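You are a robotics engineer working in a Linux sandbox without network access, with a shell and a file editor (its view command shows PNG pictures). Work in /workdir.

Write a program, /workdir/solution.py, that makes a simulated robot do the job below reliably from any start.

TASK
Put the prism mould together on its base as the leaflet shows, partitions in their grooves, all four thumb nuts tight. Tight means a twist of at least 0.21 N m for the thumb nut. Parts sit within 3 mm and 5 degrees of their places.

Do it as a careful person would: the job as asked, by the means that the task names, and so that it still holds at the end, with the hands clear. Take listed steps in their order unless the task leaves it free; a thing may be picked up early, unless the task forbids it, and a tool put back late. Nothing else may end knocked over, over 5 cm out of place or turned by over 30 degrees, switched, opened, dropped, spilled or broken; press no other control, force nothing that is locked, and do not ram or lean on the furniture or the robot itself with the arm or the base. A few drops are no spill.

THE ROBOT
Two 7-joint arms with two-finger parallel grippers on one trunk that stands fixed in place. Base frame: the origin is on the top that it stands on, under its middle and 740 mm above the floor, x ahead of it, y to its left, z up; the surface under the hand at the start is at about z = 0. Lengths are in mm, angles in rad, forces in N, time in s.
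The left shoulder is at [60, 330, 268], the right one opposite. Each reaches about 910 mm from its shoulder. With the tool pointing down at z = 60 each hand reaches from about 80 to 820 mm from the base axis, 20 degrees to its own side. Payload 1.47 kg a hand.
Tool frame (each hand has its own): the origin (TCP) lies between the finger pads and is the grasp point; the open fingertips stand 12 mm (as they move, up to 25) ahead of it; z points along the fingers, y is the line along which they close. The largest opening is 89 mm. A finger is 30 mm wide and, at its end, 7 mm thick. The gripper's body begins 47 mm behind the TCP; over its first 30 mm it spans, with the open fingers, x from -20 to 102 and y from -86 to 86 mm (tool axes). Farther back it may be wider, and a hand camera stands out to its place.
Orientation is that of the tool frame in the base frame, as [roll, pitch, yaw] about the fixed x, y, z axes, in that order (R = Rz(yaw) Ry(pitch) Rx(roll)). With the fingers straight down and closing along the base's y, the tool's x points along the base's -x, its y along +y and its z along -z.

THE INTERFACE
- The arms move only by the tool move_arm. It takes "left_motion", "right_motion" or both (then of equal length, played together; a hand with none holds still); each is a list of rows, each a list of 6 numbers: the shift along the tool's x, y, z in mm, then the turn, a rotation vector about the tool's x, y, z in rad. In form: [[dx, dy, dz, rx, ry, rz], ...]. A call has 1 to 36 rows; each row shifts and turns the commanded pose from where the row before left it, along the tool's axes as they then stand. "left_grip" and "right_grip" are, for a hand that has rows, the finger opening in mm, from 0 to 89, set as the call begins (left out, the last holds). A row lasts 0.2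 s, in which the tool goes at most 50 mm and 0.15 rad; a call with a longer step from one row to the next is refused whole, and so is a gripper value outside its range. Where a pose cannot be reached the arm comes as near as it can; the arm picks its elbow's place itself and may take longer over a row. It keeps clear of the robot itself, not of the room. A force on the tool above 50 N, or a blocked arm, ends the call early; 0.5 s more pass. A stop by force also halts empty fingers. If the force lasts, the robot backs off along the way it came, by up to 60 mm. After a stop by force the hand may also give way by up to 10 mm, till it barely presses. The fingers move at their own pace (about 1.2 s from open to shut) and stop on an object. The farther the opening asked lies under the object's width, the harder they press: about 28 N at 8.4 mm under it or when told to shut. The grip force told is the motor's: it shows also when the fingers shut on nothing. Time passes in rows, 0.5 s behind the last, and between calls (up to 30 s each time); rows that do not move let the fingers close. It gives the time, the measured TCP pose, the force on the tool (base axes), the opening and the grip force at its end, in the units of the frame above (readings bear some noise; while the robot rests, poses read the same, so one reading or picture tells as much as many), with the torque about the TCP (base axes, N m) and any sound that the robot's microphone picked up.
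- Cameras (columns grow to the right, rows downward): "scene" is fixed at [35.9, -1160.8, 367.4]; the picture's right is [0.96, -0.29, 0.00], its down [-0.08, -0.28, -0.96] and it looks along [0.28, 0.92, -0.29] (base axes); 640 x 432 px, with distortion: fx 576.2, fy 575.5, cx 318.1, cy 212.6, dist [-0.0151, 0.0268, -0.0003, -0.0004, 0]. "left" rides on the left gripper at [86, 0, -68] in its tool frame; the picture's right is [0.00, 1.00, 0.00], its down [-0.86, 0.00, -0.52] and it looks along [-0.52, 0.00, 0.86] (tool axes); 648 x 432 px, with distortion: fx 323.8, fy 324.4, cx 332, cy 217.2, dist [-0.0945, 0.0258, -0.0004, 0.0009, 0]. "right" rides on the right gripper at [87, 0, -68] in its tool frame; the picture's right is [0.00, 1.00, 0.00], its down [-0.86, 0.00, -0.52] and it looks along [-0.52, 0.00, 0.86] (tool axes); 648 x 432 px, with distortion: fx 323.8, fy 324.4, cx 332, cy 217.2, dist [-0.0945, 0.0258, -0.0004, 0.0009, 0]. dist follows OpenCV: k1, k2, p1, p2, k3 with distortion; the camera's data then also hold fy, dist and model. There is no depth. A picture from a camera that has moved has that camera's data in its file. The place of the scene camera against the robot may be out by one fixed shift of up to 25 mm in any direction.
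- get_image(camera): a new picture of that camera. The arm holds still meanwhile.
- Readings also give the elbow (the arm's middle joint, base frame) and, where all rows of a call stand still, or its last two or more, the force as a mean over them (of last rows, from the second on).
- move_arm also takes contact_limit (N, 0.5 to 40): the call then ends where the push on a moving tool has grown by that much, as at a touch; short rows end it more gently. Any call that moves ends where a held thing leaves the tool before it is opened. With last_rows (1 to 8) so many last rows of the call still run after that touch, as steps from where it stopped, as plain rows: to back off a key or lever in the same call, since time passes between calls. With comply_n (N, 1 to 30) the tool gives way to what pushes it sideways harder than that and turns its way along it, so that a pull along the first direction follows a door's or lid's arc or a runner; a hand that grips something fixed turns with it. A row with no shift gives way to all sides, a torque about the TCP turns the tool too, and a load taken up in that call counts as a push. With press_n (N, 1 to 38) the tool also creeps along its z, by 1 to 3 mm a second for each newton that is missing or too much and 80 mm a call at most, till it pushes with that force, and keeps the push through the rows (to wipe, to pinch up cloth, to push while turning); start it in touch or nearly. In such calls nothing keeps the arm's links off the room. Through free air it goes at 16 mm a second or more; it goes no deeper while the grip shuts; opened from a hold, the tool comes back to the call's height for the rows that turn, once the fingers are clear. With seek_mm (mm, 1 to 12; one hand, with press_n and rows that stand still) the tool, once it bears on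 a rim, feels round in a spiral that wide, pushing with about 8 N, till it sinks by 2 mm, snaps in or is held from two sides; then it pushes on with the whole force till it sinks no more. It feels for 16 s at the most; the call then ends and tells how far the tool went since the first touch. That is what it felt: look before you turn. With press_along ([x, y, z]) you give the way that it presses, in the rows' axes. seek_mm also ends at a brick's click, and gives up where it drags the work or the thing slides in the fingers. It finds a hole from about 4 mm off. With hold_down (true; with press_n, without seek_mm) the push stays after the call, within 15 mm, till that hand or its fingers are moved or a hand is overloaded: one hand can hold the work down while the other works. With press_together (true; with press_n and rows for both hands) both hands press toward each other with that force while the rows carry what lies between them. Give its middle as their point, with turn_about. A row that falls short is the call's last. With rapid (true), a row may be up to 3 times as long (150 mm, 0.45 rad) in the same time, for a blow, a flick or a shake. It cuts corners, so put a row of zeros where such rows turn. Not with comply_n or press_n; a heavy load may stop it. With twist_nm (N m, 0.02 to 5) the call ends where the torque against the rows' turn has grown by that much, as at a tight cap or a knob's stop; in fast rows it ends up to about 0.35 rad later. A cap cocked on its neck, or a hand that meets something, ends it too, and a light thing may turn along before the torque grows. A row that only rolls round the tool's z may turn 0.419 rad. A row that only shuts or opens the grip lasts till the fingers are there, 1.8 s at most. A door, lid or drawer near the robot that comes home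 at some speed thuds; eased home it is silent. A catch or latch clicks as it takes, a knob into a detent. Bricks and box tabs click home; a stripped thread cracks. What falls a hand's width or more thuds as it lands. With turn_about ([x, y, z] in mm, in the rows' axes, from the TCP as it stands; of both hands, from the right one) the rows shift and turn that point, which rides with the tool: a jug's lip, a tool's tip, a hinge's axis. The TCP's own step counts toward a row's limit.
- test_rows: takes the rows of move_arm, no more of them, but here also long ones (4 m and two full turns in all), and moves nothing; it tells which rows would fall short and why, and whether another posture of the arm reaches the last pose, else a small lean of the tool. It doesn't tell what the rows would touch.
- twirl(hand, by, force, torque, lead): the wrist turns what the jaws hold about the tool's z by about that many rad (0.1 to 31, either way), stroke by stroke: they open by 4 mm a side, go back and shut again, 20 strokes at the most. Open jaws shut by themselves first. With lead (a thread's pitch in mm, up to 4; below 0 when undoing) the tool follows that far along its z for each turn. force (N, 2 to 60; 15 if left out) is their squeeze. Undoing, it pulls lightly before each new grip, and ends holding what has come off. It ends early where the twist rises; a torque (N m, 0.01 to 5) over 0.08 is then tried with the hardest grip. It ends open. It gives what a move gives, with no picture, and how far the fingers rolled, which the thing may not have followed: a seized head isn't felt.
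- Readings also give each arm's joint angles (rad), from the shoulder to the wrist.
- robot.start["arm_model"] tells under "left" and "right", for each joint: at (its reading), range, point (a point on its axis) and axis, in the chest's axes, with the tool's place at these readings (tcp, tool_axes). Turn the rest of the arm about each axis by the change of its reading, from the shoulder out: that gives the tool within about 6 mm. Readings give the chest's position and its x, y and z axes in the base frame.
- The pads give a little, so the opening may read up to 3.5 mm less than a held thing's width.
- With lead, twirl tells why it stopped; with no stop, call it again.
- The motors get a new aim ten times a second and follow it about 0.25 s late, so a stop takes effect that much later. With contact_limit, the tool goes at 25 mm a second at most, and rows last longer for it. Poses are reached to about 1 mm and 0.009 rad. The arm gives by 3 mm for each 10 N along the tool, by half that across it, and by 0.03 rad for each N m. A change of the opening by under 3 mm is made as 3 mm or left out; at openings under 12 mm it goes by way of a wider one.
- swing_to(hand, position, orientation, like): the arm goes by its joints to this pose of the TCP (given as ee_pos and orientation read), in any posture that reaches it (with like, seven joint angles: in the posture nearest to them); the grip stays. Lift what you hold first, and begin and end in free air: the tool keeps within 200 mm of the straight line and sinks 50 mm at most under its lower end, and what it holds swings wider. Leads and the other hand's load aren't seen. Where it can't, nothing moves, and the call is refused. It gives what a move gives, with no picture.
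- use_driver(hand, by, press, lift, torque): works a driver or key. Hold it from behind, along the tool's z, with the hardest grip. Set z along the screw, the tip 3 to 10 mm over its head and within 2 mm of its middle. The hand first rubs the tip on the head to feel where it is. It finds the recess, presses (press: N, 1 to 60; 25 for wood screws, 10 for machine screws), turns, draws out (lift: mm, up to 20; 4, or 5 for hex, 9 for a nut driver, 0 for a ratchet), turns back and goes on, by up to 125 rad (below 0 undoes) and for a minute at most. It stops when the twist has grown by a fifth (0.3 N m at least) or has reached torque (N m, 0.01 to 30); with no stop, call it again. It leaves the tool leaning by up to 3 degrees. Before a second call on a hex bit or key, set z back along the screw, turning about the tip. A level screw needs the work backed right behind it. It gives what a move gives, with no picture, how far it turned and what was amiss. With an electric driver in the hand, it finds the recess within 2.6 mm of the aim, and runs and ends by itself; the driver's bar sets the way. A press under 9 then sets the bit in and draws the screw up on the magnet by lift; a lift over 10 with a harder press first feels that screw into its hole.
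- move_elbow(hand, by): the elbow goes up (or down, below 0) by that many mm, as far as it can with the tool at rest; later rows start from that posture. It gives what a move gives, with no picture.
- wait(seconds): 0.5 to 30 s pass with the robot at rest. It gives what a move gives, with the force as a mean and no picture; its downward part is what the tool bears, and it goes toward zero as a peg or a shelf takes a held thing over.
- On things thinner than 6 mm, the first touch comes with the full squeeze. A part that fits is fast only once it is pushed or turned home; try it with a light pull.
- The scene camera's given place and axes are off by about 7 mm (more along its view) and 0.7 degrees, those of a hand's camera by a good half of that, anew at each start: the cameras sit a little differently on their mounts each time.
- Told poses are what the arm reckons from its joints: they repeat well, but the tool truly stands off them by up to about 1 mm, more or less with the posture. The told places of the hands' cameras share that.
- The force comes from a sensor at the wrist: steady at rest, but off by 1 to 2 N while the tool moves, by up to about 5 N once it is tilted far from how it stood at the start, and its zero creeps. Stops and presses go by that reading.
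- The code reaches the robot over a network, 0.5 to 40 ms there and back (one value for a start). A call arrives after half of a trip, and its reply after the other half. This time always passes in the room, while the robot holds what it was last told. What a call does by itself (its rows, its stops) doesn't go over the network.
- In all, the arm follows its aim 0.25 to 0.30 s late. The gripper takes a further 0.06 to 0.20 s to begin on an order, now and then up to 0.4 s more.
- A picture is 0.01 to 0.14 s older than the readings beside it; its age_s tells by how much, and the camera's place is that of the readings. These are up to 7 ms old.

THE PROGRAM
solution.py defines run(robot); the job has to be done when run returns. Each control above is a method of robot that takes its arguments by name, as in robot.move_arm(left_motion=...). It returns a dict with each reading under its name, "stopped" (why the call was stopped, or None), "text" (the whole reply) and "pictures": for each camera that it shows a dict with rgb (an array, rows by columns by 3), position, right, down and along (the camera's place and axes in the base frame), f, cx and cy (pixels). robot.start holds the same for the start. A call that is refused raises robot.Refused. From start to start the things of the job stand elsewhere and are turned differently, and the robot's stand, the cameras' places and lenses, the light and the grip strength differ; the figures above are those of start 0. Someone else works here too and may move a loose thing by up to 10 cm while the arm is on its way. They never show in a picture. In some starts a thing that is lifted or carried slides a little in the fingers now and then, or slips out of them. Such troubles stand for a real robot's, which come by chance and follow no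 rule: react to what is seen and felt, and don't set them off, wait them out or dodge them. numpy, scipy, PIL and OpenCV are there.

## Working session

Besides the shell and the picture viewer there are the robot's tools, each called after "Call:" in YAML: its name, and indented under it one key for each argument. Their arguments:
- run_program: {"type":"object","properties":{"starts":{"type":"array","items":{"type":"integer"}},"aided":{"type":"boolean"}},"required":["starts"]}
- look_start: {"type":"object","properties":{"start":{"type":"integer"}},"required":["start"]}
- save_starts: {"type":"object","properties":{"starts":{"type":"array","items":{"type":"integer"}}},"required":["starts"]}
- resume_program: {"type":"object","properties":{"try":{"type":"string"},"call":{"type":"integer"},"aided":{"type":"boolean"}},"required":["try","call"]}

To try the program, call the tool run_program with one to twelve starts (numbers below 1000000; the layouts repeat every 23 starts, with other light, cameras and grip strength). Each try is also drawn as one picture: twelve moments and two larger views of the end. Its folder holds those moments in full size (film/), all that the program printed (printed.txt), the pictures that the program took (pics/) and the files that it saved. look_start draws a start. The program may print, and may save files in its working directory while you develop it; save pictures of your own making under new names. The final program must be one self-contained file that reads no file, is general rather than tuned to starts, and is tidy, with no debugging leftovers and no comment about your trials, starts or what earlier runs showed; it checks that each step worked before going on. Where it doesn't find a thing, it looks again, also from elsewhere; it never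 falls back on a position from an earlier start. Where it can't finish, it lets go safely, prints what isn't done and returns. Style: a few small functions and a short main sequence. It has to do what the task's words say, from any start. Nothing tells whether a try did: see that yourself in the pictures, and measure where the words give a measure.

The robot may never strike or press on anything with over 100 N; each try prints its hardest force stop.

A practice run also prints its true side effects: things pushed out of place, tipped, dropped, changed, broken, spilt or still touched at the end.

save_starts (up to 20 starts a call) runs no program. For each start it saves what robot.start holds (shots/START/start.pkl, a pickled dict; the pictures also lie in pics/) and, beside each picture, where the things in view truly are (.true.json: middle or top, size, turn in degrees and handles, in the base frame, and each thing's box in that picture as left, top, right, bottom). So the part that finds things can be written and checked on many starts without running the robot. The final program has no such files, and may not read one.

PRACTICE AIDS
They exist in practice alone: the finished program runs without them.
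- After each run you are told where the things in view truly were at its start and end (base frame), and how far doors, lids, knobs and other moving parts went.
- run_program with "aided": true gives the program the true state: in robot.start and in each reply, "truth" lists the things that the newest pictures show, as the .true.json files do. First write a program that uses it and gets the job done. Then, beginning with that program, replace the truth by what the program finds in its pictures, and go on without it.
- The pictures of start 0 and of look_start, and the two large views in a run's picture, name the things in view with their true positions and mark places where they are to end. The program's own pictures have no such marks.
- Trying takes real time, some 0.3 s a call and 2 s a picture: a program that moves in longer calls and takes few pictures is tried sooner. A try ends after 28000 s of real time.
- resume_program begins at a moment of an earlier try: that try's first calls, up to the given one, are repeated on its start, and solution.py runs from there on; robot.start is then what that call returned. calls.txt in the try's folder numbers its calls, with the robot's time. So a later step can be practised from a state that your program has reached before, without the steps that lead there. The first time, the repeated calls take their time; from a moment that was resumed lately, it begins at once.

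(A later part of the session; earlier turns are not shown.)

```bash
cd /workdir && cat src/c_vision.py src/d_arm.py
```

```text
# ---------------------------------------------------------------- seeing

def pixels(image, uv):
    uv = uv.astype(np.float32)
    return cv2.remap(image, uv[..., 0], uv[..., 1], cv2.INTER_LINEAR)


class View:
    """A picture of a hand's camera. `lens.error` corrects the camera's told place."""

    def __init__(self, picture, lens, fingers):
        self.data, self.lens, self.fingers = picture, lens, fingers
        axes = np.array([picture['right'], picture['down'], picture['along']]).T
        self.told = pose(picture['position'], Rotation.from_matrix(axes).as_rotvec())
        self.image = cv2.GaussianBlur(picture['rgb'].astype(np.float32), (0, 0), 0.6)
        self.grain = np.median(norm(self.image[2:] - self.image[:-2], axis=2)) / 2

    @property
    def camera(self):
        return self.told @ self.lens.error

    def project(self, points):
        """The pixels of points given in the base frame; far off the picture for those out of view."""
        p = apply(inv(self.camera), points)
        k1, k2, p1, p2, k3 = self.data['dist']
        x, y = np.clip(np.moveaxis(p[..., :2] / np.maximum(p[..., 2:], 1e-3), -1, 0), -1.6, 1.6)
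        r = x * x + y * y
        bend = 1 + r * (k1 + r * (k2 + r * k3))
        return np.stack([self.data['f'] * (x * bend + 2 * p1 * x * y + p2 * (r + 2 * x * x)) + self.data['cx'],
                         self.data['fy'] * (y * bend + 2 * p2 * x * y + p1 * (r + 2 * y * y)) + self.data['cy']], -1)

    def edges(self, thing, world):
        """The edge points of a thing (its own frame) that this view should show."""
        eye = self.camera[:3, 3]
        e = thing.shape.edges(apply(inv(thing.pose), eye), thing.upright)
        uv = self.project(apply(thing.pose, e[:, :3]))
        e = e[((uv > 5) & (uv < np.array(self.image.shape[1::-1]) - 6)).all(1)]
        for other in [self.fingers, thing] + [t for t in world if t is not thing]:
            p = apply(inv(other.pose) @ thing.pose, e[:, :3])
            rays = apply(inv(other.pose), eye) - p
            e = e[~other.shape.crossed(p + 0.4 * rays / norm(rays, axis=1)[:, None], rays)]
        return e

    def trace(self, points, directions, reach):
        """Looks across each expected edge for the real one: the normals, offsets (px) and weights."""
        uv = self.project(points)
        along = self.project(points + 0.1 * directions) - uv
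        along /= norm(along, axis=1)[:, None] + 1e-12
        normal = along[:, ::-1] * (1, -1)
        offsets = np.arange(-reach - 1, reach + 1.1, 0.5)
        line = uv[:, None] + offsets[:, None] * normal[:, None]
        profile = sum(pixels(self.image, line + k * along[:, None]) for k in (-1, 0, 1)) / 3
        slope = norm(profile[:, 2:] - profile[:, :-2], axis=2)
        before, peak, after = slope[:, :-2], slope[:, 1:-1], slope[:, 2:]
        strength = np.clip(peak - 2 * self.grain - 1, 0, None) * (peak > before) * (peak >= after)
        merit = strength / (strength + 15) * np.exp(-0.5 * (offsets[2:-2] / reach) ** 2)
        best = np.arange(len(uv)), merit.argmax(1)
        bend = np.minimum(before - 2 * peak + after, -1e-6)[best]
        offset = offsets[2:-2][best[1]] + np.clip(0.25 * (before - after)[best] / bend, -0.3, 0.3)
        return normal, offset, strength[best] / (strength[best] + 8)

    def free_of(self, things):
        """1 for the pixels that show neither one of the things nor the fingers, else 0."""
        free = np.ones(self.image.shape[:2], np.float32)
        for thing in [self.fingers] + things:
            for solid in thing.shape.solids:
                points = apply(thing.pose, np.vstack(list(solid.edges(1e4 * X, 15)))[:, :3])
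                uv = self.project(points[apply(inv(self.camera), points)[:, 2] > 20])
                if len(uv):
                    cv2.fillConvexPoly(free, cv2.convexHull(uv.round().astype(np.int32)), 0)
        return free

    def strange_edges(self, known):
        """How far each pixel lies from an edge that no known thing explains."""
        edges = cv2.Canny(self.image.astype(np.uint8), 30, 70, L2gradient=True)
        edges[cv2.erode(self.free_of([t for t in known if t.shape is LEAFLET]), np.ones((7, 7))) == 0] = 0
        for thing in known:
            for uv in self.project(apply(thing.pose, self.edges(thing, known)[:, :3])):
                cv2.circle(edges, uv.round().astype(int).tolist(), 3, 0, -1)
        return cv2.distanceTransform(255 - edges, cv2.DIST_L2, 3)

    def colour(self, name, known):
        """How much each pixel looks like a material (0 to 1), and which pixels no known thing explains."""
        image, free = cv2.GaussianBlur(self.image, (0, 0), 0.7) + 8, self.free_of(known)
        blue = np.log(image[..., 2] / image[..., 0]) - self.lens.table[0]
        light = np.log(image[..., :2].mean(2)) - self.lens.table[1]
        cue = {'paper': (blue - 0.04) / 0.08, 'steel': (blue - 0.08) / 0.16, 'yellow': (-blue - 0.15) / 0.25,
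               'brass': np.maximum((-blue - 0.12) / 0.2, (light - 0.3) / 0.2),
               'dark': (-light - 0.25) / 0.25,
               'black': (-light - 0.55) / 0.35}[name]
        return cue.clip(0, 1) * free, free


class Lens:
    """What is learnt about a hand's camera: the error of its mount, and how it shows the table's colour."""

    def __init__(self):
        self.error, self.table = np.eye(4), None

    def learn_table(self, views):
        image = np.vstack([cv2.blur(v.image, (7, 7))[:260:4, ::4].reshape(-1, 3) for v in views]) + 8
        blue, light = np.log(image[:, 2] / image[:, 0]), np.log(image[:, :2].mean(1))
        warm = blue < np.percentile(blue, 25) + 0.06
        self.table = np.median(blue[warm]), np.median(light[warm])


STANDING, ASLANT = (6, 6, 0.4, 0.002, 0.002, 0.08), (4, 4, 4, 0.08, 0.08, 0.08)


def fit(things, views, world, spread=STANDING, frame=None, reach=6, lens=None):
    """Moves the things as one until their edges lie on those in the views; gives the share of edges that do.

    `spread` is how far they may be off (shift, turn) in `frame`. With `lens`, its error is fitted too.
    """
    if frame is None:
        frame = things[0].pose if things[0].upright else pose(things[0].place)
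    spread = np.r_[spread, [4] * 3, [0.012] * 3] if lens else np.array(spread, float)
    total, share = np.zeros(len(spread)), 0.0
    schedule = [r for r in (reach, reach, 0.7 * reach, 0.5 * reach, 0.3 * reach) if r > 2.5] + [2.5, 2, 1.5, 1.5]
    for count, reach in enumerate(schedule):
        if count in (0, len(schedule) - 3):
            marks = [(view, thing, view.edges(thing, world)) for view in views for thing in things]
            marks = [mark for mark in marks if len(mark[2])]
            if sum(len(mark[2]) for mark in marks) < 12:
                return 0.0
        rows, offsets, weights = [], [], []
        for view, thing, edges in marks:
            points = apply(thing.pose, edges[:, :3])
            normal, offset, weight = view.trace(points, edges[:, 3:] @ thing.pose[:3, :3].T, reach)
            uv = view.project(points)
            gain = np.stack([((view.project(points + 0.01 * d) - uv) * normal).sum(1) / 0.01 for d in (X, Y, Z)], 1)
            columns = []
            for sign, F in ((1, frame), (-1, view.camera))[:len(spread) // 6]:
                g = sign * gain @ F[:3, :3]
                columns += [g, np.cross(apply(inv(F), points), g)]
            rows.append(np.hstack(columns) * spread), offsets.append(offset), weights.append(weight)
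        J, offset, weight = np.vstack(rows), np.concatenate(offsets), np.concatenate(weights)
        change = np.zeros(len(spread))
        for _ in range(5):
            w = weight / (1 + ((offset - J @ change) / (0.3 * reach)) ** 2)
            change = np.linalg.solve((J.T * w) @ J + np.eye(len(spread)), (J.T * w) @ offset - total)
        share = np.mean((np.abs(offset - J @ change) < 1) * np.minimum(1, 3 * weight))
        total, change = total + change, change * spread
        for thing in things:
            thing.pose = frame @ pose(change[:3], change[3:6]) @ inv(frame) @ thing.pose
        if lens:
            lens.error = lens.error @ pose(change[6:9], change[9:])
    return share


def pattern(shape, stance, cell):
    """Points (x, y, z, weight) on a shape's top, weighted up, and just around it, weighted down."""
    lo, hi = apply(stance, shape.cloud).min(0) - 33, apply(stance, shape.cloud).max(0) + 33
    x, y = (a.ravel() for a in np.meshgrid(np.arange(lo[0], hi[0], cell / 2), np.arange(lo[1], hi[1], cell / 2)))
    if shape is LEAFLET:
        points = np.c_[x, y, np.round(y / 50) * 50 * np.sqrt(3) + 5]
        level = (np.abs(y - np.round(y / 50) * 50) < 5) & (y > -10) & (y < 125)
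        inside = level & (np.abs(x) < 205) & (y > 0)
        around = (level & (np.abs(x) > 215)) | ((y < -5) & (y > -24))
    else:
        z = 1.55 * stance[2, 3] or (FLOOR if shape is BASE else shape.height)
        points = np.c_[x, y, z + 0 * x]
        gap = shape.distance(apply(inv(stance), points - 0.3 * Z))
        inside, around = gap < 0, (gap > 0.5 * cell) & (gap < 3 * cell)
        if shape is SLEEVE:
            around = (gap > 8) & (gap < 16)
    return np.vstack([np.c_[points[m], np.full(m.sum(), sign / m.sum())] for m, sign in ((inside, 1), (around, -1))])


def candidates(shape, stance, views, known, middle, radius, count):
    """The likeliest poses of a shape that rests within a radius of a place, by its colour, with their scores."""
    cell = {BASE: 4, LEAFLET: 8}.get(shape, 2)
    template = pattern(shape, stance, cell)
    half = int(norm(template[:, :2], axis=1).max() / cell) + 2
    axis = np.arange(-radius // cell - half, radius // cell + half + 1) * cell
    grid = np.stack(np.meshgrid(middle[0] + axis, middle[1] + axis, middle[2:]), -1)[:, :, 0]
    colours = [np.dstack(view.colour(shape.colour, known)) for view in views]
    maps = {}
    for z in np.unique(template[:, 2]):
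        seen = sum(pixels(colour, view.project(grid + z * Z)) for view, colour in zip(views, colours))
        maps[z] = seen[..., 0] / np.maximum(seen[..., 1], 1)
    yaws = np.arange(0, (1 + (shape is LEAFLET)) * np.pi, 1.7 / half)
    best, best_yaw = np.full(grid.shape[:2], -1.0), np.zeros(grid.shape[:2])
    for yaw in yaws[:1] if shape in (SLEEVE, NUT) and not stance[2, 3] else yaws:
        score = 0
        for z, image in maps.items():
            level = template[template[:, 2] == z]
            kernel = np.zeros((2 * half + 1,) * 2, np.float32)
            index = np.round(apply(pose(turn=yaw * Z), level[:, :3])[:, 1::-1] / cell).astype(int) + half
            np.add.at(kernel, tuple(index.T), level[:, 3])
            score = score + cv2.filter2D(image, -1, kernel, borderType=cv2.BORDER_CONSTANT)
        best_yaw[score > best], best = yaw, np.maximum(best, score)
    best[norm((grid - middle)[..., :2], axis=-1) > radius] = -1
    found = []
    while len(found) < count and best.max() > 0.25:
        peak = np.unravel_index(best.argmax(), best.shape)
        found.append((best[peak], pose(grid[peak], best_yaw[peak] * Z) @ stance))
        best[shape.bounds.distance(apply(inv(found[-1][1]), grid)) < 7] = -1
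    return found


def by_colour(shape, views, known, middle, radius, count):
    """Poses at which parts of a shape may stand or lie on the table."""
    for stance in [pose()] + LYING.get(shape, []):
        for _, T in candidates(shape, stance, views, known, middle, radius, count + 6):
            yield T
            if shape in (SLEEVE, NUT):
                yield from (moved(T, 4.5 * way) for way in (X, Y, -X, -Y))
            elif shape is PLATE and not stance[2, 3]:
                yield T @ pose(turn=np.pi * Z)


def by_edges(shape, views, known, middle):
    """Poses at which a part may rest near a place, also on other things or aslant: those on unexplained edges."""
    rng, corner = np.random.default_rng(0), middle * (1, 1, 0) - (240, 240, 6)
    grid = corner + 3 * np.mgrid[:161, :161, :48].reshape(3, 161, -1).transpose(1, 2, 0)
    near = sum(pixels(1 / (1 + (view.strange_edges(known) / 2.5) ** 2), view.project(grid)) for view in views)
    near = np.pad(near.reshape(161, 161, 48)[1:-1, 1:-1, 1:-1], 1)

    def scores(guesses):
        turns = Rotation.from_euler('xyz', guesses[:, 3:]).as_matrix()
        cells = (((points - centre) @ turns.transpose(0, 2, 1) + guesses[:, None, :3]) / 3).round().astype(int)
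        return near.take(np.ravel_multi_index(cells.T, near.shape, mode='clip')).mean(0)

    for stance in [pose()] + LYING.get(shape, []):
        points = apply(stance, rng.permutation(shape.edges(apply(inv(stance), 1e4 * Z), not stance[2, 3]))[:80, :3])
        centre, best = points.mean(0), np.empty((0, 6))
        for _ in range(15):
            guesses = rng.uniform((110, 110, 6, -0.7, -0.4, 0), (370, 370, 120, 0.7, 0.4, 2 * np.pi), (20000, 6))
            best = np.vstack([best, guesses[np.argsort(-scores(guesses))[:20]]])
        for size in np.geomspace(1, 0.1, 16):
            guesses = best + size * rng.normal(0, (6, 6, 6, 0.2, 0.07, 0.07), (40, *best.shape))
            guesses[0] = best
            best = guesses[scores(guesses.reshape(-1, 6)).reshape(40, -1).argmax(0), np.arange(len(best))]
        for guess in best[np.argsort(-scores(best))[:16]]:
            T = pose(corner + guess[:3], Rotation.from_euler('xyz', guess[3:]).as_rotvec()) @ moved(stance, -centre)
            thing = Thing(shape, shape.flipped(T) if T[2, 2] < -0.5 else T)
            fit([thing], views, known, ASLANT, reach=3)
            yield thing.pose


def confirm(thing, views, world):
    """Fits a thing to views from afar, and tells whether they show it: the more over 0.6, the surer."""
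    reach = max(3.0, 1500 / norm(views[0].camera[:3, 3] - thing.place)) * (1 + 2 * (thing.shape is LEAFLET))
    share = fit([thing], views, world, reach=reach)
    count = sum(len(view.edges(thing, world)) for view in views)
    return share * count / (count + 25)


def detect(shape, poses, views, world, count):
    """Up to `count` things of a shape that the views show near some of the poses; level ones are preferred."""
    found, things = [], []
    for thing in [Thing(shape, T) for T in poses]:
        sureness = confirm(thing, views, world)
        if sureness > 0.6:
            found.append((0.2 * np.sort(np.abs(thing.pose[2, :3]))[1] - sureness, thing))
    for _, thing in cheapest(found):
        if len(things) < count and all(overlap(thing, t) < (2 if t.shape is shape else 4) for t in world + things):
            things.append(thing)
    return things


def overlap(a, b):
    """How deep two things would lie in each other; -50 where they are far apart."""
    points = apply(inv(b.pose) @ a.pose, np.vstack([a.shape.cloud, 0.75 * a.shape.cloud + 0.125 * a.shape.height * Z]))
    points = points[b.shape.bounds.distance(points) < 50]
    return -b.shape.distance(points).min() if len(points) else -50


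# ---------------------------------------------------------------- the arm's kinematics

def segment_distance(points, a, b):
    along = np.clip(((points - a) * (b - a)).sum(-1) / ((b - a) ** 2).sum(-1), 0, 1)
    return norm(points - a - along[..., None] * (b - a), axis=-1)


class Arm:
    """The joints of one arm; every method takes many postures (rows of joint angles) at once."""

    def __init__(self, start, side):
        model, chest = start['arm_model'][side], np.eye(4)
        chest[:3, :3], chest[:3, 3] = np.transpose(start['chest axes']), start['chest position']
        self.zero, (self.low, self.high) = np.array(model['at']), np.transpose(model['range'])
        self.points = apply(chest, np.array(model['point']))
        self.axes = np.array(model['axis']) @ chest[:3, :3].T
        self.axes /= norm(self.axes, axis=1)[:, None]
        self.tool = chest @ pose(model['tcp'], Rotation.from_matrix(np.transpose(model['tool_axes'])).as_rotvec())
        self.shoulder, self.foot = self.points[1], self.points[1] * (1, 1, 0)

    def forward(self, q):
        """The tool's poses, and a point on each joint's axis with that axis."""
        T, points, axes = np.tile(np.eye(4), (len(q), 1, 1)), [], []
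        for point, axis, angle in zip(self.points, self.axes, (q - self.zero).T):
            points.append(T[:, :3, :3] @ point + T[:, :3, 3]), axes.append(T[:, :3, :3] @ axis)
            joint = np.tile(np.eye(4), (len(q), 1, 1))
            joint[:, :3, :3] = Rotation.from_rotvec(angle[:, None] * axis).as_matrix()
            joint[:, :3, 3] = point - joint[:, :3, :3] @ point
            T = T @ joint
        return T @ self.tool, np.stack(points, 1), np.stack(axes, 1)

    def solve(self, q, goals, rounds):
        """Brings the tool to the goals by the least joint motion, as the robot does; tells where that worked."""
        for _ in range(rounds):
            T, points, axes = self.forward(q)
            J = np.concatenate([np.cross(axes, T[:, None, :3, 3] - points) / 300, axes], 2)
            turn = Rotation.from_matrix(goals[:, :3, :3] @ T[:, :3, :3].transpose(0, 2, 1)).as_rotvec()
            error = np.c_[(goals - T)[:, :3, 3] / 300, turn]
            change = (J @ np.linalg.solve(J.transpose(0, 2, 1) @ J + 1e-4 * np.eye(6), error[..., None]))[..., 0]
            q = q + change / np.maximum(1, 2 * np.abs(change).max(1))[:, None]
        return q, norm(error, axis=1) < 0.004

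    def postures(self, goals, seeds):
        """Many postures with the elbow up for each goal: the postures, and the goal that each belongs to."""
        which = np.repeat(np.arange(len(goals)), seeds)
        q = np.random.default_rng(len(which)).uniform(self.low, self.high, (len(which), 7))
        q[:, 1], q[:, 3] = 0.4 * q[:, 1], 1.2 + 0.5 * q[:, 3]
        q, reached = self.solve(q, np.array(goals)[which], 24)
        middle = (self.low + self.high) / 2
        q = wrapped(q - middle) + middle
        _, shoulder, _, elbow, _, wrist, _ = self.forward(q)[1][..., 2].T
        good = reached & (self.slack(q) > 0.05) & (elbow > np.minimum(shoulder, (shoulder + wrist) / 2) + 40)
        return q[good], which[good]

    def slack(self, q):
        return np.minimum(q - self.low, self.high - q).min(1)

    def clearance(self, q, opening, load, tall):
        """How far the arm keeps from its own links, the trunk's post and the tall things' points."""
        T, points, axes = self.forward(q)
        balls = [(0, 0, z, 49) for z in (-250, -210, -170)] + [(92, 0, -75, 25), (-45, 0, -115, 16)]
        for s in (-1, 1):
            balls += [(0, 15 * s, -125, 53), (0, 15 * s, -85, 53), (0, s * opening / 2, 5, 24),
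                      (0, s * (opening / 2 + 20), -45, 24)]
        balls = np.array(balls + [(*p, 10) for p in load])
        forearm = np.stack([points[:, 3] + s * (points[:, 5] - points[:, 3]) for s in (1, 0.8, 0.55, 0.3, 0)], 1)
        centres = np.concatenate([balls[:, :3] @ T[:, :3, :3].transpose(0, 2, 1) + T[:, None, :3, 3], forearm], 1)
        radii = np.r_[balls[:, 3], 50, 60, 60, 70, 80]
        side, upper, neck = axes[:, 1:2], axes[:, 2:3], 0.45 * self.foot + 0.55 * self.shoulder
        links = [(self.foot, neck, 61), (neck, self.shoulder - 11 * side, 58),
                 (self.shoulder - 11 * side, self.shoulder + 57 * side, 58),
                 (self.shoulder + 57 * side, self.shoulder + 29 * side + 150 * upper, 50)]
        gaps = [(segment_distance(centres, a, b) - radii - r)[:, :-4].min(1) for a, b, r in links]
        gaps.append((norm(centres[..., :2], axis=-1) - radii - 65).min(1))
        if len(tall):
            arm = [0, 1, 2, -5, -4, -3, -2, -1]
            gaps.append((cKDTree(tall).query(centres[:, arm], distance_upper_bound=200)[0] - radii[arm] - 10).min(1))
        return np.min(gaps, 0)
```

```bash
cd /workdir && cat src/e_hand.py
```

```text
# ---------------------------------------------------------------- moving a hand

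class Trouble(Exception):
    """A step didn't work."""


class Refusal(Trouble):
    """The robot won't make a move."""


class OutOfReach(Trouble):
    """There is no way to take a part where it rests."""


STILL = [0.0] * 6
TRAVEL_HEIGHT, FREE_HEIGHT = 210, 300


def back(T, distance):
    """A tool pose drawn back along the fingers."""
    return T @ pose(-distance * Z)


class Hand:
    """One arm with its gripper and camera. `world` lists the things known, `state` holds the newest readings."""

    def __init__(self, robot, side, state, world):
        self.robot, self.side, self.state, self.world = robot, side, state, world
        self.arm, self.lens = Arm(robot.start, side), Lens()
        self.held, self.hold, self.way_to_rest = None, None, []

    def read(self, name):
        return np.array(self.state[f'{self.side}_{name}'], float)

    @property
    def tool(self):
        return pose(self.read('ee_pos'), Rotation.from_euler('xyz', self.read('orientation')).as_rotvec())

    @property
    def opening(self):
        return float(self.read('gripper_width'))

    def call(self, control, **arguments):
        """Uses a control of the robot, keeps its readings and watches the held part."""
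        try:
            reply = getattr(self.robot, control)(**arguments)
        except self.robot.Refused as refusal:
            raise Refusal(f'{control} was refused ({refusal})') from None
        self.state.update(reply)
        if self.held:
            self.held.pose = self.tool @ self.hold
            if 'left the tool' in (reply['stopped'] or '') or self.opening < 5:
                lost, self.held = self.held, None
                lost.doubted = True
                raise Trouble(f'the {lost.shape.name} slipped out of the fingers')
        return reply

    def play(self, rows, grip=None, **options):
        """Plays rows of motion; tells why they were stopped, if they were."""
        if grip is not None:
            options[f'{self.side}_grip'] = float(grip)
        for first in range(0, len(rows), 36):
            options[f'{self.side}_motion'] = np.array(rows[first:first + 36], float).tolist()
            if stopped := self.call('move_arm', **options)['stopped']:
                return stopped
        return None

    def rows(self, goals, step, turn=0.13):
        rows, here = [], self.tool
        for goal in goals:
            count = int(max(norm((goal - here)[:3, 3]) / step, norm(turn_of(inv(here) @ goal)) / turn)) + 1
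            for there in between(here, goal, count):
                rows.append(np.r_[(inv(here) @ there)[:3, 3], turn_of(inv(here) @ there)])
                here = there
        return rows

    def move(self, *goals, grip=None):
        """Goes straight through the goals, in free air; gently with a part in the fingers."""
        for way in (goals, goals[-1:]):
            rows = (self.rows(way, 16, 0.1) if self.held else self.rows(way, 35)) + [STILL]
            if stopped := self.play(rows, grip):
                raise Trouble(f'the {self.side} hand was stopped on its way ({stopped})')
            if norm((self.tool - goals[-1])[:3, 3]) < 4:
                return
        raise Trouble(f"the {self.side} hand didn't get there")

    def settle(self, goal):
        """Goes to a pose exactly. The arm ignores very small changes, so each correction is made by a detour."""
        for _ in range(5):
            self.move(moved(goal, 3 * Z) @ pose(turn=0.04 * Z), goal)
            off = inv(goal) @ self.tool
            if norm(off[:2, 3]) < 0.55 and abs(turn_of(off)[2]) < 0.0035:
                return

    def feel(self, goal, limit):
        """Goes slowly toward the goal; tells whether a touch ended the way."""
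        return bool(self.play(self.rows([goal], 5), contact_limit=limit))

    def lower(self, height, limit):
        """Feels straight down to a height."""
        return self.feel(moved(self.tool, (height - self.tool[2, 3]) * Z), limit)

    def wiggle(self, radius):
        """Goes once round a small level circle and back to its middle."""
        angles = np.linspace(0, 2.5 * np.pi, 16)
        ring = [moved(self.tool, radius * np.array([np.cos(a), np.sin(a), 0])) for a in angles]
        self.play(self.rows(ring + [self.tool], 5) + [STILL])

    def roll(self, angle, count, twist):
        """Rolls about the fingers' axis in so many rows; tells whether a rise of the twist ended that."""
        return bool(self.play([[0, 0, 0, 0, 0, angle / count]] * count, twist_nm=twist))

    def twist(self):
        return -self.read('moment') @ self.tool[:3, 2]

    def bears(self):
        """The weight that the wrist carries."""
        return -self.read('wrist_force')[2]

    def grip(self, opening):
        self.play([STILL], np.clip(opening, 0, 89))

    def reach_round(self, thing, T):
        """Brings the open fingers to a pose round a thing."""
        self.move(back(T, 32))
        if self.feel(T, 6) and norm((self.tool - T)[:3, 3]) > 3:
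            raise Trouble(f'the fingers met something on the way to the {thing.shape.name}')

    def clasp(self, thing, grasp):
        self.reach_round(thing, thing.pose @ grasp.pose)
        self.grip(0)
        note('gripped', self.opening, self.read('grip_force'), self.read('wrist_force'), self.tool, thing.pose @ grasp.pose)
        if abs(self.opening - grasp.width + 1) > 3:
            raise Trouble(f'the fingers missed the {thing.shape.name}')
        self.held, self.hold = thing, inv(grasp.pose)
        self.hold[(0, 2), 3] += (inv(self.tool) @ thing.pose @ grasp.pose)[(0, 2), 3]

    def let_go(self, margin):
        self.held = None
        self.grip(self.opening + margin)

    def set_down(self):
        """Takes the held part to where it can rest on the table, and leaves it there."""
        way = self.way_to_rest
        nearest = np.argmin([norm((T - self.tool)[:3, 3]) + 100 * norm(turn_of(inv(T) @ self.tool)) for T in way[:-1]])
        self.move(*way[nearest:-1], moved(way[-1], 20 * Z))
        self.lower(way[-1][2, 3] - 6, 6)
        self.let_go(14)
        self.move(back(self.tool, 40), moved(back(self.tool, 40), 40 * Z))

    def look(self):
        picture = self.robot.get_image(camera=self.side)['pictures'][self.side]
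        return View(picture, self.lens, Thing(fingers(self.opening), self.tool))

    def room(self, poses, opening, load=None, without=()):
        """The least gap that the gripper, and a load (shape, pose in the hand), leave to the table and things."""
        cloud, least = np.vstack([apply(t.pose, t.shape.cloud) for t in self.world if t not in without]), 60.0
        bodies = [(gripper(round(opening)), np.eye(4))] + ([load] if load else [])
        for T, (shape, hold) in itertools.product(poses, bodies):
            near = apply(inv(T @ hold), cloud)
            near = near[shape.bounds.distance(near) < least]
            least = min(least, shape.distance(near).min(initial=60), 6 * shape.lowest(T @ hold) + 9)
        return least

    def clearance(self, q, opening, load=None):
        corners = list(itertools.product(*np.c_[load[0].bounds.lo, load[0].bounds.hi])) if load else []
        tall = [apply(t.pose, t.shape.cloud) for t in self.world if t.shape is LEAFLET]
        return self.arm.clearance(q, opening, apply(load[1], np.array(corners)) if load else [],
                                  np.vstack(tall) if tall else [])

    def plan(self, routes, opening, load=None, seeds=40):
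        """Postures from which the arm can follow routes (equally long lists of poses): (cost, route's number, posture)."""
        if not routes:
            return []
        q, which = self.arm.postures([route[-1] for route in routes], seeds)
        dense = np.array([[route[-1]] + [T for a, b in zip(route[::-1], route[-2::-1]) for T in between(a, b, 3)]
                          for route in routes])
        gap, slack = np.full(len(q), 40.0), np.full(len(q), 0.45)
        for goals in dense.transpose(1, 0, 2, 3):
            if len(q):
                q, reached = self.arm.solve(q, goals[which], 4)
                gap, slack = np.minimum(gap, self.clearance(q, opening, load)), np.minimum(slack, self.arm.slack(q))
                good = reached & (gap > 2) & (slack > 0.07)
                q, which, gap, slack = q[good], which[good], gap[good], slack[good]
        if not len(q):
            return []
        way = np.abs(q - self.read('joint angles')) @ (0.3, 0.2, 0.2, 0.1, 0.4, 0.3, 0.1)
        low_elbow = np.maximum(0, 500 - self.arm.forward(q)[1][:, 3, 2])
        return cheapest(zip(25 / (gap + 5) + 0.25 / slack + way + low_elbow / 80, which, q))

    def clear_swing(self, a, b, lane, floor):
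        """Whether the joints can go evenly from one posture to another, with the hand high up or near a lane."""
        q = steps(a, b + 1e-9, 0.09)
        T = self.arm.forward(q)[0]
        place, body = T[:, :3, 3], np.vstack([apply(P, gripper(round(self.opening)).cloud[::5]) for P in T])
        return (place[:, 2].min() > max(floor, min(place[0, 2], place[-1, 2]) - 42)
                and segment_distance(place, place[0], place[-1]).max() < 170
                and segment_distance(body[body[:, 2] < FREE_HEIGHT, :2], *lane).max(initial=0) < 180
                and T[:, 2, 2].max() < 0
                and self.clearance(q, self.opening)[1:].min() > 0
                and self.room(T[1:-1], self.opening) > 25)

    def swing(self, goal, floor=0):
        """Takes the empty hand to a posture: directly, or by way of postures higher up. Tells whether it got there."""
        nodes, blocked = np.array([self.read('joint angles'), goal]), set()
        clear, here, lane = set(), 0, self.arm.forward(nodes + [[0], [1e-6]])[0][:, :2, 3]
        for _ in range(400):
            length = np.abs(nodes[:, None] - nodes).max(2) + 0.3 * norm(nodes[:, None] - nodes, axis=2) + 0.5
            for leg in blocked:
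                length[leg] = length[leg[::-1]] = 0
            after = shortest_path(length, indices=1, return_predecessors=True)[1]
            way = [here]
            while after[way[-1]] >= 0:
                way.append(after[way[-1]])
            if way[-1] != 1:
                if len(nodes) > 2:
                    return False
                nodes = np.vstack([nodes, self.waypoints(nodes)])
                continue
            for leg in zip(way, way[1:]):
                if leg not in clear and not self.clear_swing(*nodes[list(leg)], lane, floor):
                    blocked.add(leg)
                    break
                clear.add(leg)
            else:
                if not self.swing_directly(nodes[way[1]]):
                    blocked.add((here, way[1]))
                elif way[1] == 1:
                    return True
                else:
                    here = way[1]
        return False

    def waypoints(self, ends):
        """Free postures high above the way between two postures."""
        rng = np.random.default_rng(0)
        q = ends[0] + rng.uniform(-0.15, 1.15, (300, 1)) * (ends[1] - ends[0]) + rng.normal(0, 0.3, (300, 7))
        goals = self.arm.forward(q)[0]
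        goals[:, 2, 3] = np.maximum(goals[:, 2, 3], rng.uniform(260, 420, len(q)))
        for T in goals:
            T[:3, :3] = pose(turn=rng.uniform(0, 1) * np.cross(T[:3, 2], -Z))[:3, :3] @ T[:3, :3]
        q, reached = self.arm.solve(q, goals, 8)
        return q[reached & (self.arm.slack(q) > 0.1) & (self.clearance(q, self.opening) > 25)][:50]

    def swing_directly(self, q):
        T = self.arm.forward(q[None])[0][0]
        try:
            reply = self.call('swing_to', hand=self.side, position=T[:3, 3].tolist(), like=q.tolist(),
                              orientation=Rotation.from_matrix(T[:3, :3]).as_euler('xyz').tolist())
        except Refusal:
            return False
        if reply['stopped']:
            raise Trouble(f"the {self.side} arm was stopped on its way ({reply['stopped']})")
        return True

    def enter(self, routes, options, floor=0):
        """Swings to the start of the best route that the robot agrees it can follow; gives its number."""
        tried = []
        for _, k, q in options:
            if len(tried) < 6 and all(np.abs(q - old).max() > 0.35 for old in tried):
                tried.append(q)
                if self.swing(q, floor) and (len(routes[k]) == 1 or self.can_follow(routes[k][1:])):
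                    return k
        raise Trouble(f'the {self.side} arm finds no way there')

    def can_follow(self, goals):
        rows = np.array(self.rows(goals, 150, 0.6)[:36]).tolist()
        text = self.robot.test_rows(**{f'{self.side}_motion': rows})['text']
        note('test', text[:300]) if 'fall short' in text else None
        return 'fall short' not in text

    def above(self, T, height=TRAVEL_HEIGHT):
        """A pose raised to a height at least, and kept at a handy distance from the arm's own column."""
        out = (T[:3, 3] - self.arm.foot) * (1, 1, 0)
        return moved(T, max(0, height - T[2, 3]) * Z + out * (np.clip(norm(out), 235, 660) / norm(out) - 1))

    def bearing(self, T):
        """The direction and the distance of a pose from the arm's column, and the heading of the fingers."""
        x, y, _ = T[:3, 3] - self.arm.foot
        return np.array([np.arctan2(y, x), np.hypot(x, y), np.arctan2(T[1, 1], T[0, 1])])

    def arc(self, A, B, roll, lag):
        """Six poses from A round the column to B while the wrist rolls; the first `lag` steps only go in or out."""
        (direction, distance, _), (swing, further, _) = self.bearing(A), self.bearing(B) - self.bearing(A)
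        swing = wrapped(swing)
        tilt, poses = turn_of(inv(A) @ pose(turn=-(swing + roll) * Z) @ B), []
        for k in range(6):
            s, out = max(0, (k - lag) / (5 - lag)), min(1, k / (lag or 5))
            T = pose(turn=s * (swing + roll) * Z) @ A @ pose(turn=s * tilt)
            T[:3, 3] = apply(pose(self.arm.foot, (direction + s * swing) * Z),
                             np.array([distance + out * further, 0, A[2, 3] + s * (B - A)[2, 3]]))
            poses.append(T)
        return poses

    def look_at(self, spot, distance, headings=None, leans=(0.35, 0.0, -0.3), floor=0):
        """Takes a picture of a spot from the handiest side; None where it is out of reach."""
        ray, routes, price = np.array([-0.39, 0, 0.92]), [], []
        headings = np.arange(0, 6.2, np.pi / 4) if headings is None else headings
        for lean, heading in itertools.product(leans, headings):
            T = downward(heading, lean)
            T = moved(T, spot - T[:3, :3] @ (CAMERA + distance * ray))
            if self.room([T], 89) > 30:
                routes.append([T]), price.append(5 * abs(lean - leans[0]))
        try:
            self.enter(routes, cheapest((c + price[k], k, q) for c, k, q in self.plan(routes, 89, seeds=30)), floor)
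        except Trouble:
            return None
        self.play([STILL])
        return self.look()

    def park(self):
        """Lifts the hand and takes it aside, away from the other arm."""
        aside = self.arm.foot + (190, np.sign(self.arm.foot[1]) * 260, 400)
        if norm(self.tool[:3, 3] - aside) > 20:
            self.move(self.above(self.tool, 340))
            routes = [[downward(heading, 0, aside)] for heading in np.arange(0, 6.2, np.pi / 4)]
            self.enter(routes, self.plan(routes, 89, seeds=30), floor=FREE_HEIGHT - 10)
```

```bash
cd /workdir && sed -n 1,300p src/f_job.py
```

```text
# ---------------------------------------------------------------- grasps and trips

ALL_ROUND = np.arange(0, 6.2, np.pi / 6)
NUT_ON, NUT_HOME, PITCH, STROKE, TIGHT = 94, 87, 1.25, 2.7, 0.21
CARRY_HEIGHT = STUD_TOP + 22

# For each part: its width between the pads, how deep the fingertips go, and the tool's headings and leans.
GRASPS = {PLATE: (12, 24, (0, np.pi), (0.25, 0.4)),
          PARTITION: (10, 24, [0], (0.3, 0.45)),
          HOPPER: (56, 19, [np.pi / 2], (0.15, 0.35, -0.1)),
          SLEEVE: (18, 13, [0], (0, 0.25, -0.25, -0.45, 0.5)),
          NUT: (28, 12, [0], (0, 0.2, -0.2, 0.4, -0.4, 0.6))}
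TURNS = {PLATE: [0], PARTITION: [0, np.pi], HOPPER: [0, np.pi], SLEEVE: ALL_ROUND, NUT: ALL_ROUND}
ROUND, ASIDES = (SLEEVE, NUT), (0, 35, -35, 65, -65)
SEATS = ([(PLATE, pose((0, 86 * s, FLOOR), (s > 0) * np.pi * Z)) for s in (1, -1)]
         + [(PARTITION, pose((x, 0, FLOOR), np.pi / 2 * Z)) for x in GROOVES]
         + [(HOPPER, pose(55 * Z))]
         + [(shape, pose((x, y, z))) for shape, z in ((SLEEVE, 61), (NUT, NUT_ON)) for x, y in STUDS])

# Spots to look at, around the base or a lost part.
CLOSE = (100, 0), (0, 100), (-100, 0), (0, -100)
NEAR = (0, 90), (0, -90), (-280, -110), (-280, 110), (280, 110), (280, -110)
FAR = (-430, -170), (-430, 0), (-430, 200), (-130, 230), (130, 230), (430, 200), (430, 0), (430, -170)

Grasp = collections.namedtuple('Grasp', 'width pose')
Trip = collections.namedtuple('Trip', 'thing start grasp end route')


def grasp_at(width, fingertips):
    return Grasp(width, back(fingertips, fingertip(width)))


def top_grasps(shape, asides=(0,), leans=None):
    """Ways to hold a standing part from above, the best first."""
    width, depth, headings, usual = GRASPS[shape]
    return [grasp_at(width, pose(turn=heading * Z)
                     @ downward(0, lean, (aside, 0, shape.height - deep * depth + 11 * abs(lean) * (shape is NUT))))
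            for deep in (1, 0.65) for aside in asides for lean in leans or usual for heading in headings]


def fallen_grasps(shape):
    """Ways to hold a lying part: a round one at a slant, a flat one by its edges, beside its middle."""
    if shape in ROUND:
        return [grasp_at(GRASPS[shape][0], downward(0, lean, (8.9 - shape.bounds.hi[0], 0, 15.5))) for lean in (1.07, 1.22)]
    return [grasp_at(shape.height, inv(stance) @ downward(heading, 0, (aside, 0, 1.2)))
            for aside in (20, -20) for stance in LYING[shape] for heading in (0, np.pi)]


def alike(shape, T, either_way_up=False):
    """The poses that a part can't be told from."""
    return [P @ pose(turn=turn * Z) for P in [T] + either_way_up * [shape.flipped(T)] for turn in TURNS[shape]]


def toppled(thing, before):
    """Of the poses that a fallen part can't be told from, the one that it has most likely tipped into."""
    tipped = (apply(thing.pose, thing.shape.height / 2 * Z) - before[:3, 3]) * (1, 1, 0) / 200
    return max(alike(thing.shape, thing.pose, True),
               key=lambda T: T[:3, 0] @ before[:3, 0] + T[:3, 2] @ (before[:3, 2] + tipped))


def stations(hand, places, grasp, margin, gone=()):
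    """Of the places (price, thing, pose of a part), those where the hand can hold it so, with their full price."""
    roomy = []
    for price, thing, P in places:
        T = P @ grasp.pose
        if T[2, 2] < -0.3:
            room = hand.room([T, back(T, 30), moved(T, 50 * Z)], grasp.width + margin, without=[thing, *gone])
            roomy += [(price + 12 / room, thing, P)] if room > 1.5 else []
    costs = {k: cost for cost, k, _ in hand.plan([[P @ grasp.pose] for *_, P in roomy], grasp.width, seeds=24)[::-1]}
    return [(price + costs[k] / 2, thing, P) for k, (price, thing, P) in enumerate(roomy) if k in costs]


def way_down(hand, T):
    return [hand.above(moved(back(T, 65), 20 * Z)), back(T, 65), T]


def route_for(hand, shape, start, grasp, end, roll, lag):
    """The tool's way down to a part, then with it up, over the studs and down to its new pose."""
    A, B = start @ grasp.pose, end @ grasp.pose
    lifted, over = moved(A, 60 * Z), moved(B, max(14, CARRY_HEIGHT - end[2, 3]) * Z)
    arc = hand.arc(hand.above(lifted, A[2, 3] + CARRY_HEIGHT - shape.lowest(start)), hand.above(over, 0), roll, lag)
    return [*way_down(hand, A), lifted, *arc, over, B]


def trips(hand, things, grasp, ends):
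    """Ways to take one of the things to one of the poses with a grasp, the handiest first: (price, trip)."""
    shape, found, givers = things[0].shape, [], [t for t in hand.world if t.shape.name == 'gripper']
    starts = [(5 * (P[:3, 2] @ t.pose[:3, 2] < 0), t, P) for t in things for P in alike(shape, t.pose, True)]
    starts = stations(hand, starts, grasp, 14)
    ends = stations(hand, [(0, things[0], P) for T in ends for P in alike(shape, T) if starts], grasp, 8, givers)
    for (price, thing, start), (more, _, end) in itertools.product(starts, ends):
        swing, _, turn = hand.bearing(end @ grasp.pose) - hand.bearing(start @ grasp.pose)
        for roll in wrapped(turn - swing) + np.array([0, -2 * np.pi, 2 * np.pi]):
            if abs(roll) < 4.5:
                found.append((price + more + abs(roll) + norm((end - start)[:3, 3]) / 40, thing, start, end, roll))
    for price, thing, start, end, roll in cheapest(found)[:200]:
        for lag in (0, 2):
            route = route_for(hand, shape, start, grasp, end, roll, lag)
            carry = [T for a, b in zip(route[4:-2], route[5:-1]) for T in between(a, b, 2)]
            room = min(hand.room(route[:2] + route[3:4], grasp.width + 14, without=[thing, *givers]),
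                       hand.room(route[4:5] + carry, grasp.width, (shape, inv(grasp.pose)), [thing, *givers]))
            if room > 6:
                yield price + lag + 20 / room, Trip(thing, start, grasp, end, route)
                break


def set_out(hand, things, grasps, ends):
    """Chooses a trip that the arm can make in one posture, and brings the open hand over its thing."""
    best = []
    for rank, grasp in enumerate(grasps):
        queue = trips(hand, things, grasp, ends)
        while batch := list(itertools.islice(queue, 16)):
            options = hand.plan([t.route for _, t in batch], grasp.width + 14, (things[0].shape, inv(grasp.pose)))
            best += [(cost + batch[k][0] + rank, batch[k][1], q) for cost, k, q in options]
            if options:
                break
        if len({id(trip.grasp) for _, trip, _ in best}) > 2:
            break
    if not best:
        raise OutOfReach(f'no {things[0].shape.name} can be reached')
    hand.grip(grasps[0].width + 14)
    best = cheapest(best)
    trip = best[hand.enter([t.route for _, t, _ in best], [(c, k, q) for k, (c, _, q) in enumerate(best)])][1]
    note('trip', trip.thing.shape.name, trip.start[:3, 3].round(), trip.end[:3, 3].round(), 'lean', -trip.grasp.pose[2, 0], 'cost', best[0][0])
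    trip.thing.pose = trip.start
    hand.move(trip.route[1])
    return trip


def see_held(hand, view):
    """Finds how the part sits in the fingers."""
    fit([hand.held], [view], [hand.held], (1, 0.2, 0.3, 3e-4, 0.002, 0.001), hand.tool, reach=6)
    note('held', SHARE[0], hand.tool, hand.held.pose @ inv(hand.hold), (inv(hand.tool) @ hand.held.pose)[1, 3], hand.opening)
    hand.hold = inv(hand.tool) @ hand.held.pose


def see_slide(hand, view):
    """Finds how far the part has slid down in the fingers."""
    x, _, z = hand.tool[2, :3]
    frame, guesses = hand.tool @ pose(turn=np.arctan2(-x, -z) * Y), []
    for slide in (0, 3, 6, 9, 13):
        guess = Thing(hand.held.shape, moved(hand.held.pose, slide * frame[:3, 2]))
        share = fit([guess], [view], [guess], (0.15, 0.1, 2, 3e-4, 0.001, 5e-4), frame, reach=3)
        guesses.append((slide / 200 - share, guess.pose))
    note('slide', [round(-g[0], 2) for g in guesses], hand.held.pose, cheapest(guesses)[0][1])
    hand.held.pose = cheapest(guesses)[0][1]
    hand.hold = inv(hand.tool) @ hand.held.pose


def pick(hand, things, grasps, ends):
    """Picks up one of the things and carries it to just over one of the poses."""
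    trip = set_out(hand, things, grasps, ends)
    thing = trip.thing
    if fit([thing], [hand.look()], hand.world, reach=8) < 0.55:
        thing.doubted = True
        raise Trouble(f'the {thing.shape.name} is not where it was')
    note('hover', SHARE[0], trip.start, thing.pose)
    if thing.shape in ROUND and thing.upright:
        thing.pose = moved(trip.start, thing.place - trip.start[:3, 3])
    hand.clasp(thing, trip.grasp)
    hand.way_to_rest = trip.route[:1:-1]
    see_held(hand, hand.look())
    hand.move(*trip.route[3:-1])
    return trip


def hand_over(giver, taker, thing, spots):
    """Stands a flat part up: one hand holds it up at a slant, the other takes it by its faces and sets it down."""
    toward, shape = np.sign(taker.arm.foot[1]), thing.shape
    meetings = [pose((x, y, 150), -toward * np.pi / 4 * X) @ pose(turn=yaw * Z)
                for x in (300, 380) for y in (-60, 0, 60) for yaw in (0, np.pi)]
    giver.move(pick(giver, [thing], fallen_grasps(shape), meetings).route[-1])
    see_slide(giver, giver.look())
    giver.world.append(Thing(gripper(shape.height), giver.tool))
    try:
        trip = set_out(taker, [thing], top_grasps(shape, (22, -22), (0, 0.3, -0.3)), spots)
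    finally:
        giver.world.pop()
    taker.clasp(thing, trip.grasp)
    taker.way_to_rest = trip.route[3:]
    giver.let_go(14)
    giver.move(back(giver.tool, 70))
    giver.park()
    taker.set_down()
    taker.park()


def gap_around(thing, T, world):
    """The gap that a thing would have to all others at a pose."""
    near = [other for other in world if other.shape.bounds.distance(apply(inv(other.pose), T[:3, 3])) < 170]
    return min([50] + [-overlap(Thing(thing.shape, T), other) for other in near if other is not thing])


def holds(thing, slant):
    """Ways to take a standing part anywhere along its top: (opening, first pose, pose that stands it upright).

    Fingers that come at a slant tip the part toward the hand, which so reaches farther.
    """
    grasps = top_grasps(thing.shape, ASIDES, (0, 0.35, -0.35, 0.7, -0.7))
    for grasp, P, angle in itertools.product(grasps, alike(thing.shape, thing.pose), {slant, -slant}):
        T = P @ grasp.pose
        tips = apply(T, fingertip(grasp.width) * Z)
        yield grasp.width + 14 + 22 * slant, pose(tips, angle * P[:3, 0]) @ moved(T, -tips), moved(T, 12 * slant * Z)


def presses(thing):
    """Ways to set the shut fingertips on a part, in the same form."""
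    spots = apply(thing.pose, np.array([[x, 0, thing.shape.height / 2] for x in ASIDES[:1 if thing.shape in ROUND else 5]]))
    spots[:, 2] = apply(thing.pose, thing.shape.cloud)[:, 2].max() + 6
    for spot, lean, heading in itertools.product(spots, (0, 0.35, -0.35), ALL_ROUND):
        yield 0, *2 * [grasp_at(0, downward(heading, lean, spot)).pose]


def drag(hand, thing, shift):
    """Pulls a part along the table: between the fingers if it stands and they have room, else under their tips."""
    flat = thing.upright and thing.shape in (PLATE, PARTITION)
    for ways in map(list, [holds(thing, slant) for slant in (0, 0.35, 0.6, 0.8)] if flat else [presses(thing)]):
        opening = ways[0][0]
        routes = [way_down(hand, first) + [moved(last, shift)] for _, first, last in ways]
        routes = [route for route in routes if hand.room(route, opening, without=[thing]) > 1.5]
        options = [(cost + norm(routes[k][2][:2, 3] - thing.place[:2]) / 20, k, q)
                   for cost, k, q in hand.plan(routes, opening, seeds=24)]
        if options:
            hand.grip(opening)
            route = routes[hand.enter(routes, cheapest(options))]
            note('drag', thing.shape.name, opening, route[2][:3, 3].round(), route[2][:3, 2], shift.round())
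            hand.move(route[1])
            hand.reach_round(thing, route[2])
            if flat:
                hand.grip(0)
                note('dragging', hand.opening, hand.read('wrist_force'), hand.look() and '')
                hand.play(hand.rows(route[3:], 7, 0.05))
                note('dragged', hand.opening, hand.read('wrist_force'), hand.look() and '')
                hand.lower(hand.tool[2, 3] - 20, 6)
            else:
                hand.lower(hand.tool[2, 3] - 14, 4)
                hand.play(hand.rows([moved(hand.tool, shift)], 7), press_n=12, press_along=(-hand.tool[2, :3]).tolist())
            thing.pose = moved(thing.pose, shift)
            return True
    return False


# ---------------------------------------------------------------- the job

class Job:
    def __init__(self, robot):
        state, self.world = dict(robot.start), []
        self.hands = [Hand(robot, side, state, self.world) for side in ('left', 'right')]
        self.world += [Thing(COLUMN, pose(hand.arm.foot)) for hand in self.hands] + [Thing(COLUMN, pose())]
        self.hand, self.base, self.mould, self.yard, self.last_seen = None, None, [], None, {}

    @property
    def helper(self):
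        return next(hand for hand in self.hands if hand is not self.hand)

    def loose(self, shape):
        return [thing for thing in self.world if thing.shape is shape and thing not in self.mould]

    def missing(self, shape):
        return sum(s is shape for s, _ in SEATS) - sum(thing.shape is shape for thing in self.world)

    def use(self, hand):
        """Makes this hand the working one, with the other out of its way."""
        if hand is not self.hand:
            self.hand = hand
            self.helper.park()
            hand.move(hand.above(hand.tool, 340), grip=89)
        return hand

    def find_base(self):
        """Looks over the table from high up, first between the hands, until the base is seen."""
        first = sum(hand.tool[:3, 3] for hand in self.hands) / 2 * (1, 1, 0)
        spots = [np.array([x, y, 0.0]) for x in (300, 600) for y in (-600, -300, 0, 300, 600)]
        for spot in [first] + sorted(spots, key=lambda s: norm(s - first)):
            hand = self.use(min(self.hands, key=lambda h: norm(h.arm.foot - spot)))
            view = hand.look_at(spot, 470, floor=300)
            if view is None:
                continue
            hand.lens.learn_table([view])
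            for score, T in candidates(BASE, pose(), [view], self.world, spot, 400, 2):
                base = Thing(BASE, T)
                if score > 0.5 and fit([base], [view], self.world, (8, 8, 4, 3e-4, 3e-4, 0.05), reach=8) > 0.5:
                    self.base, base.pose = base, pose(base.place * (1, 1, 0), turn_of(base.pose) * Z)
                    self.world.append(base), self.mould.append(base)
                    return
        raise Trouble('the base was not found')

    def survey(self, middle, spots):
        """Pictures of spots on the table around a pose, from high up."""
        views = [self.hand.look_at(apply(middle, np.array([x, y, 0])), 480 if spots is FAR else 440,
                                   floor=300 * (self.hand.tool[2, 3] > 310)) for x, y in spots]
        if spots and not any(views):
            raise Trouble('no picture of the table can be taken')
        return [view for view in views if view]

    def calibrate(self, views, height_spread):
        self.hand.lens.learn_table(views)
        for reach in (10, 4):
```

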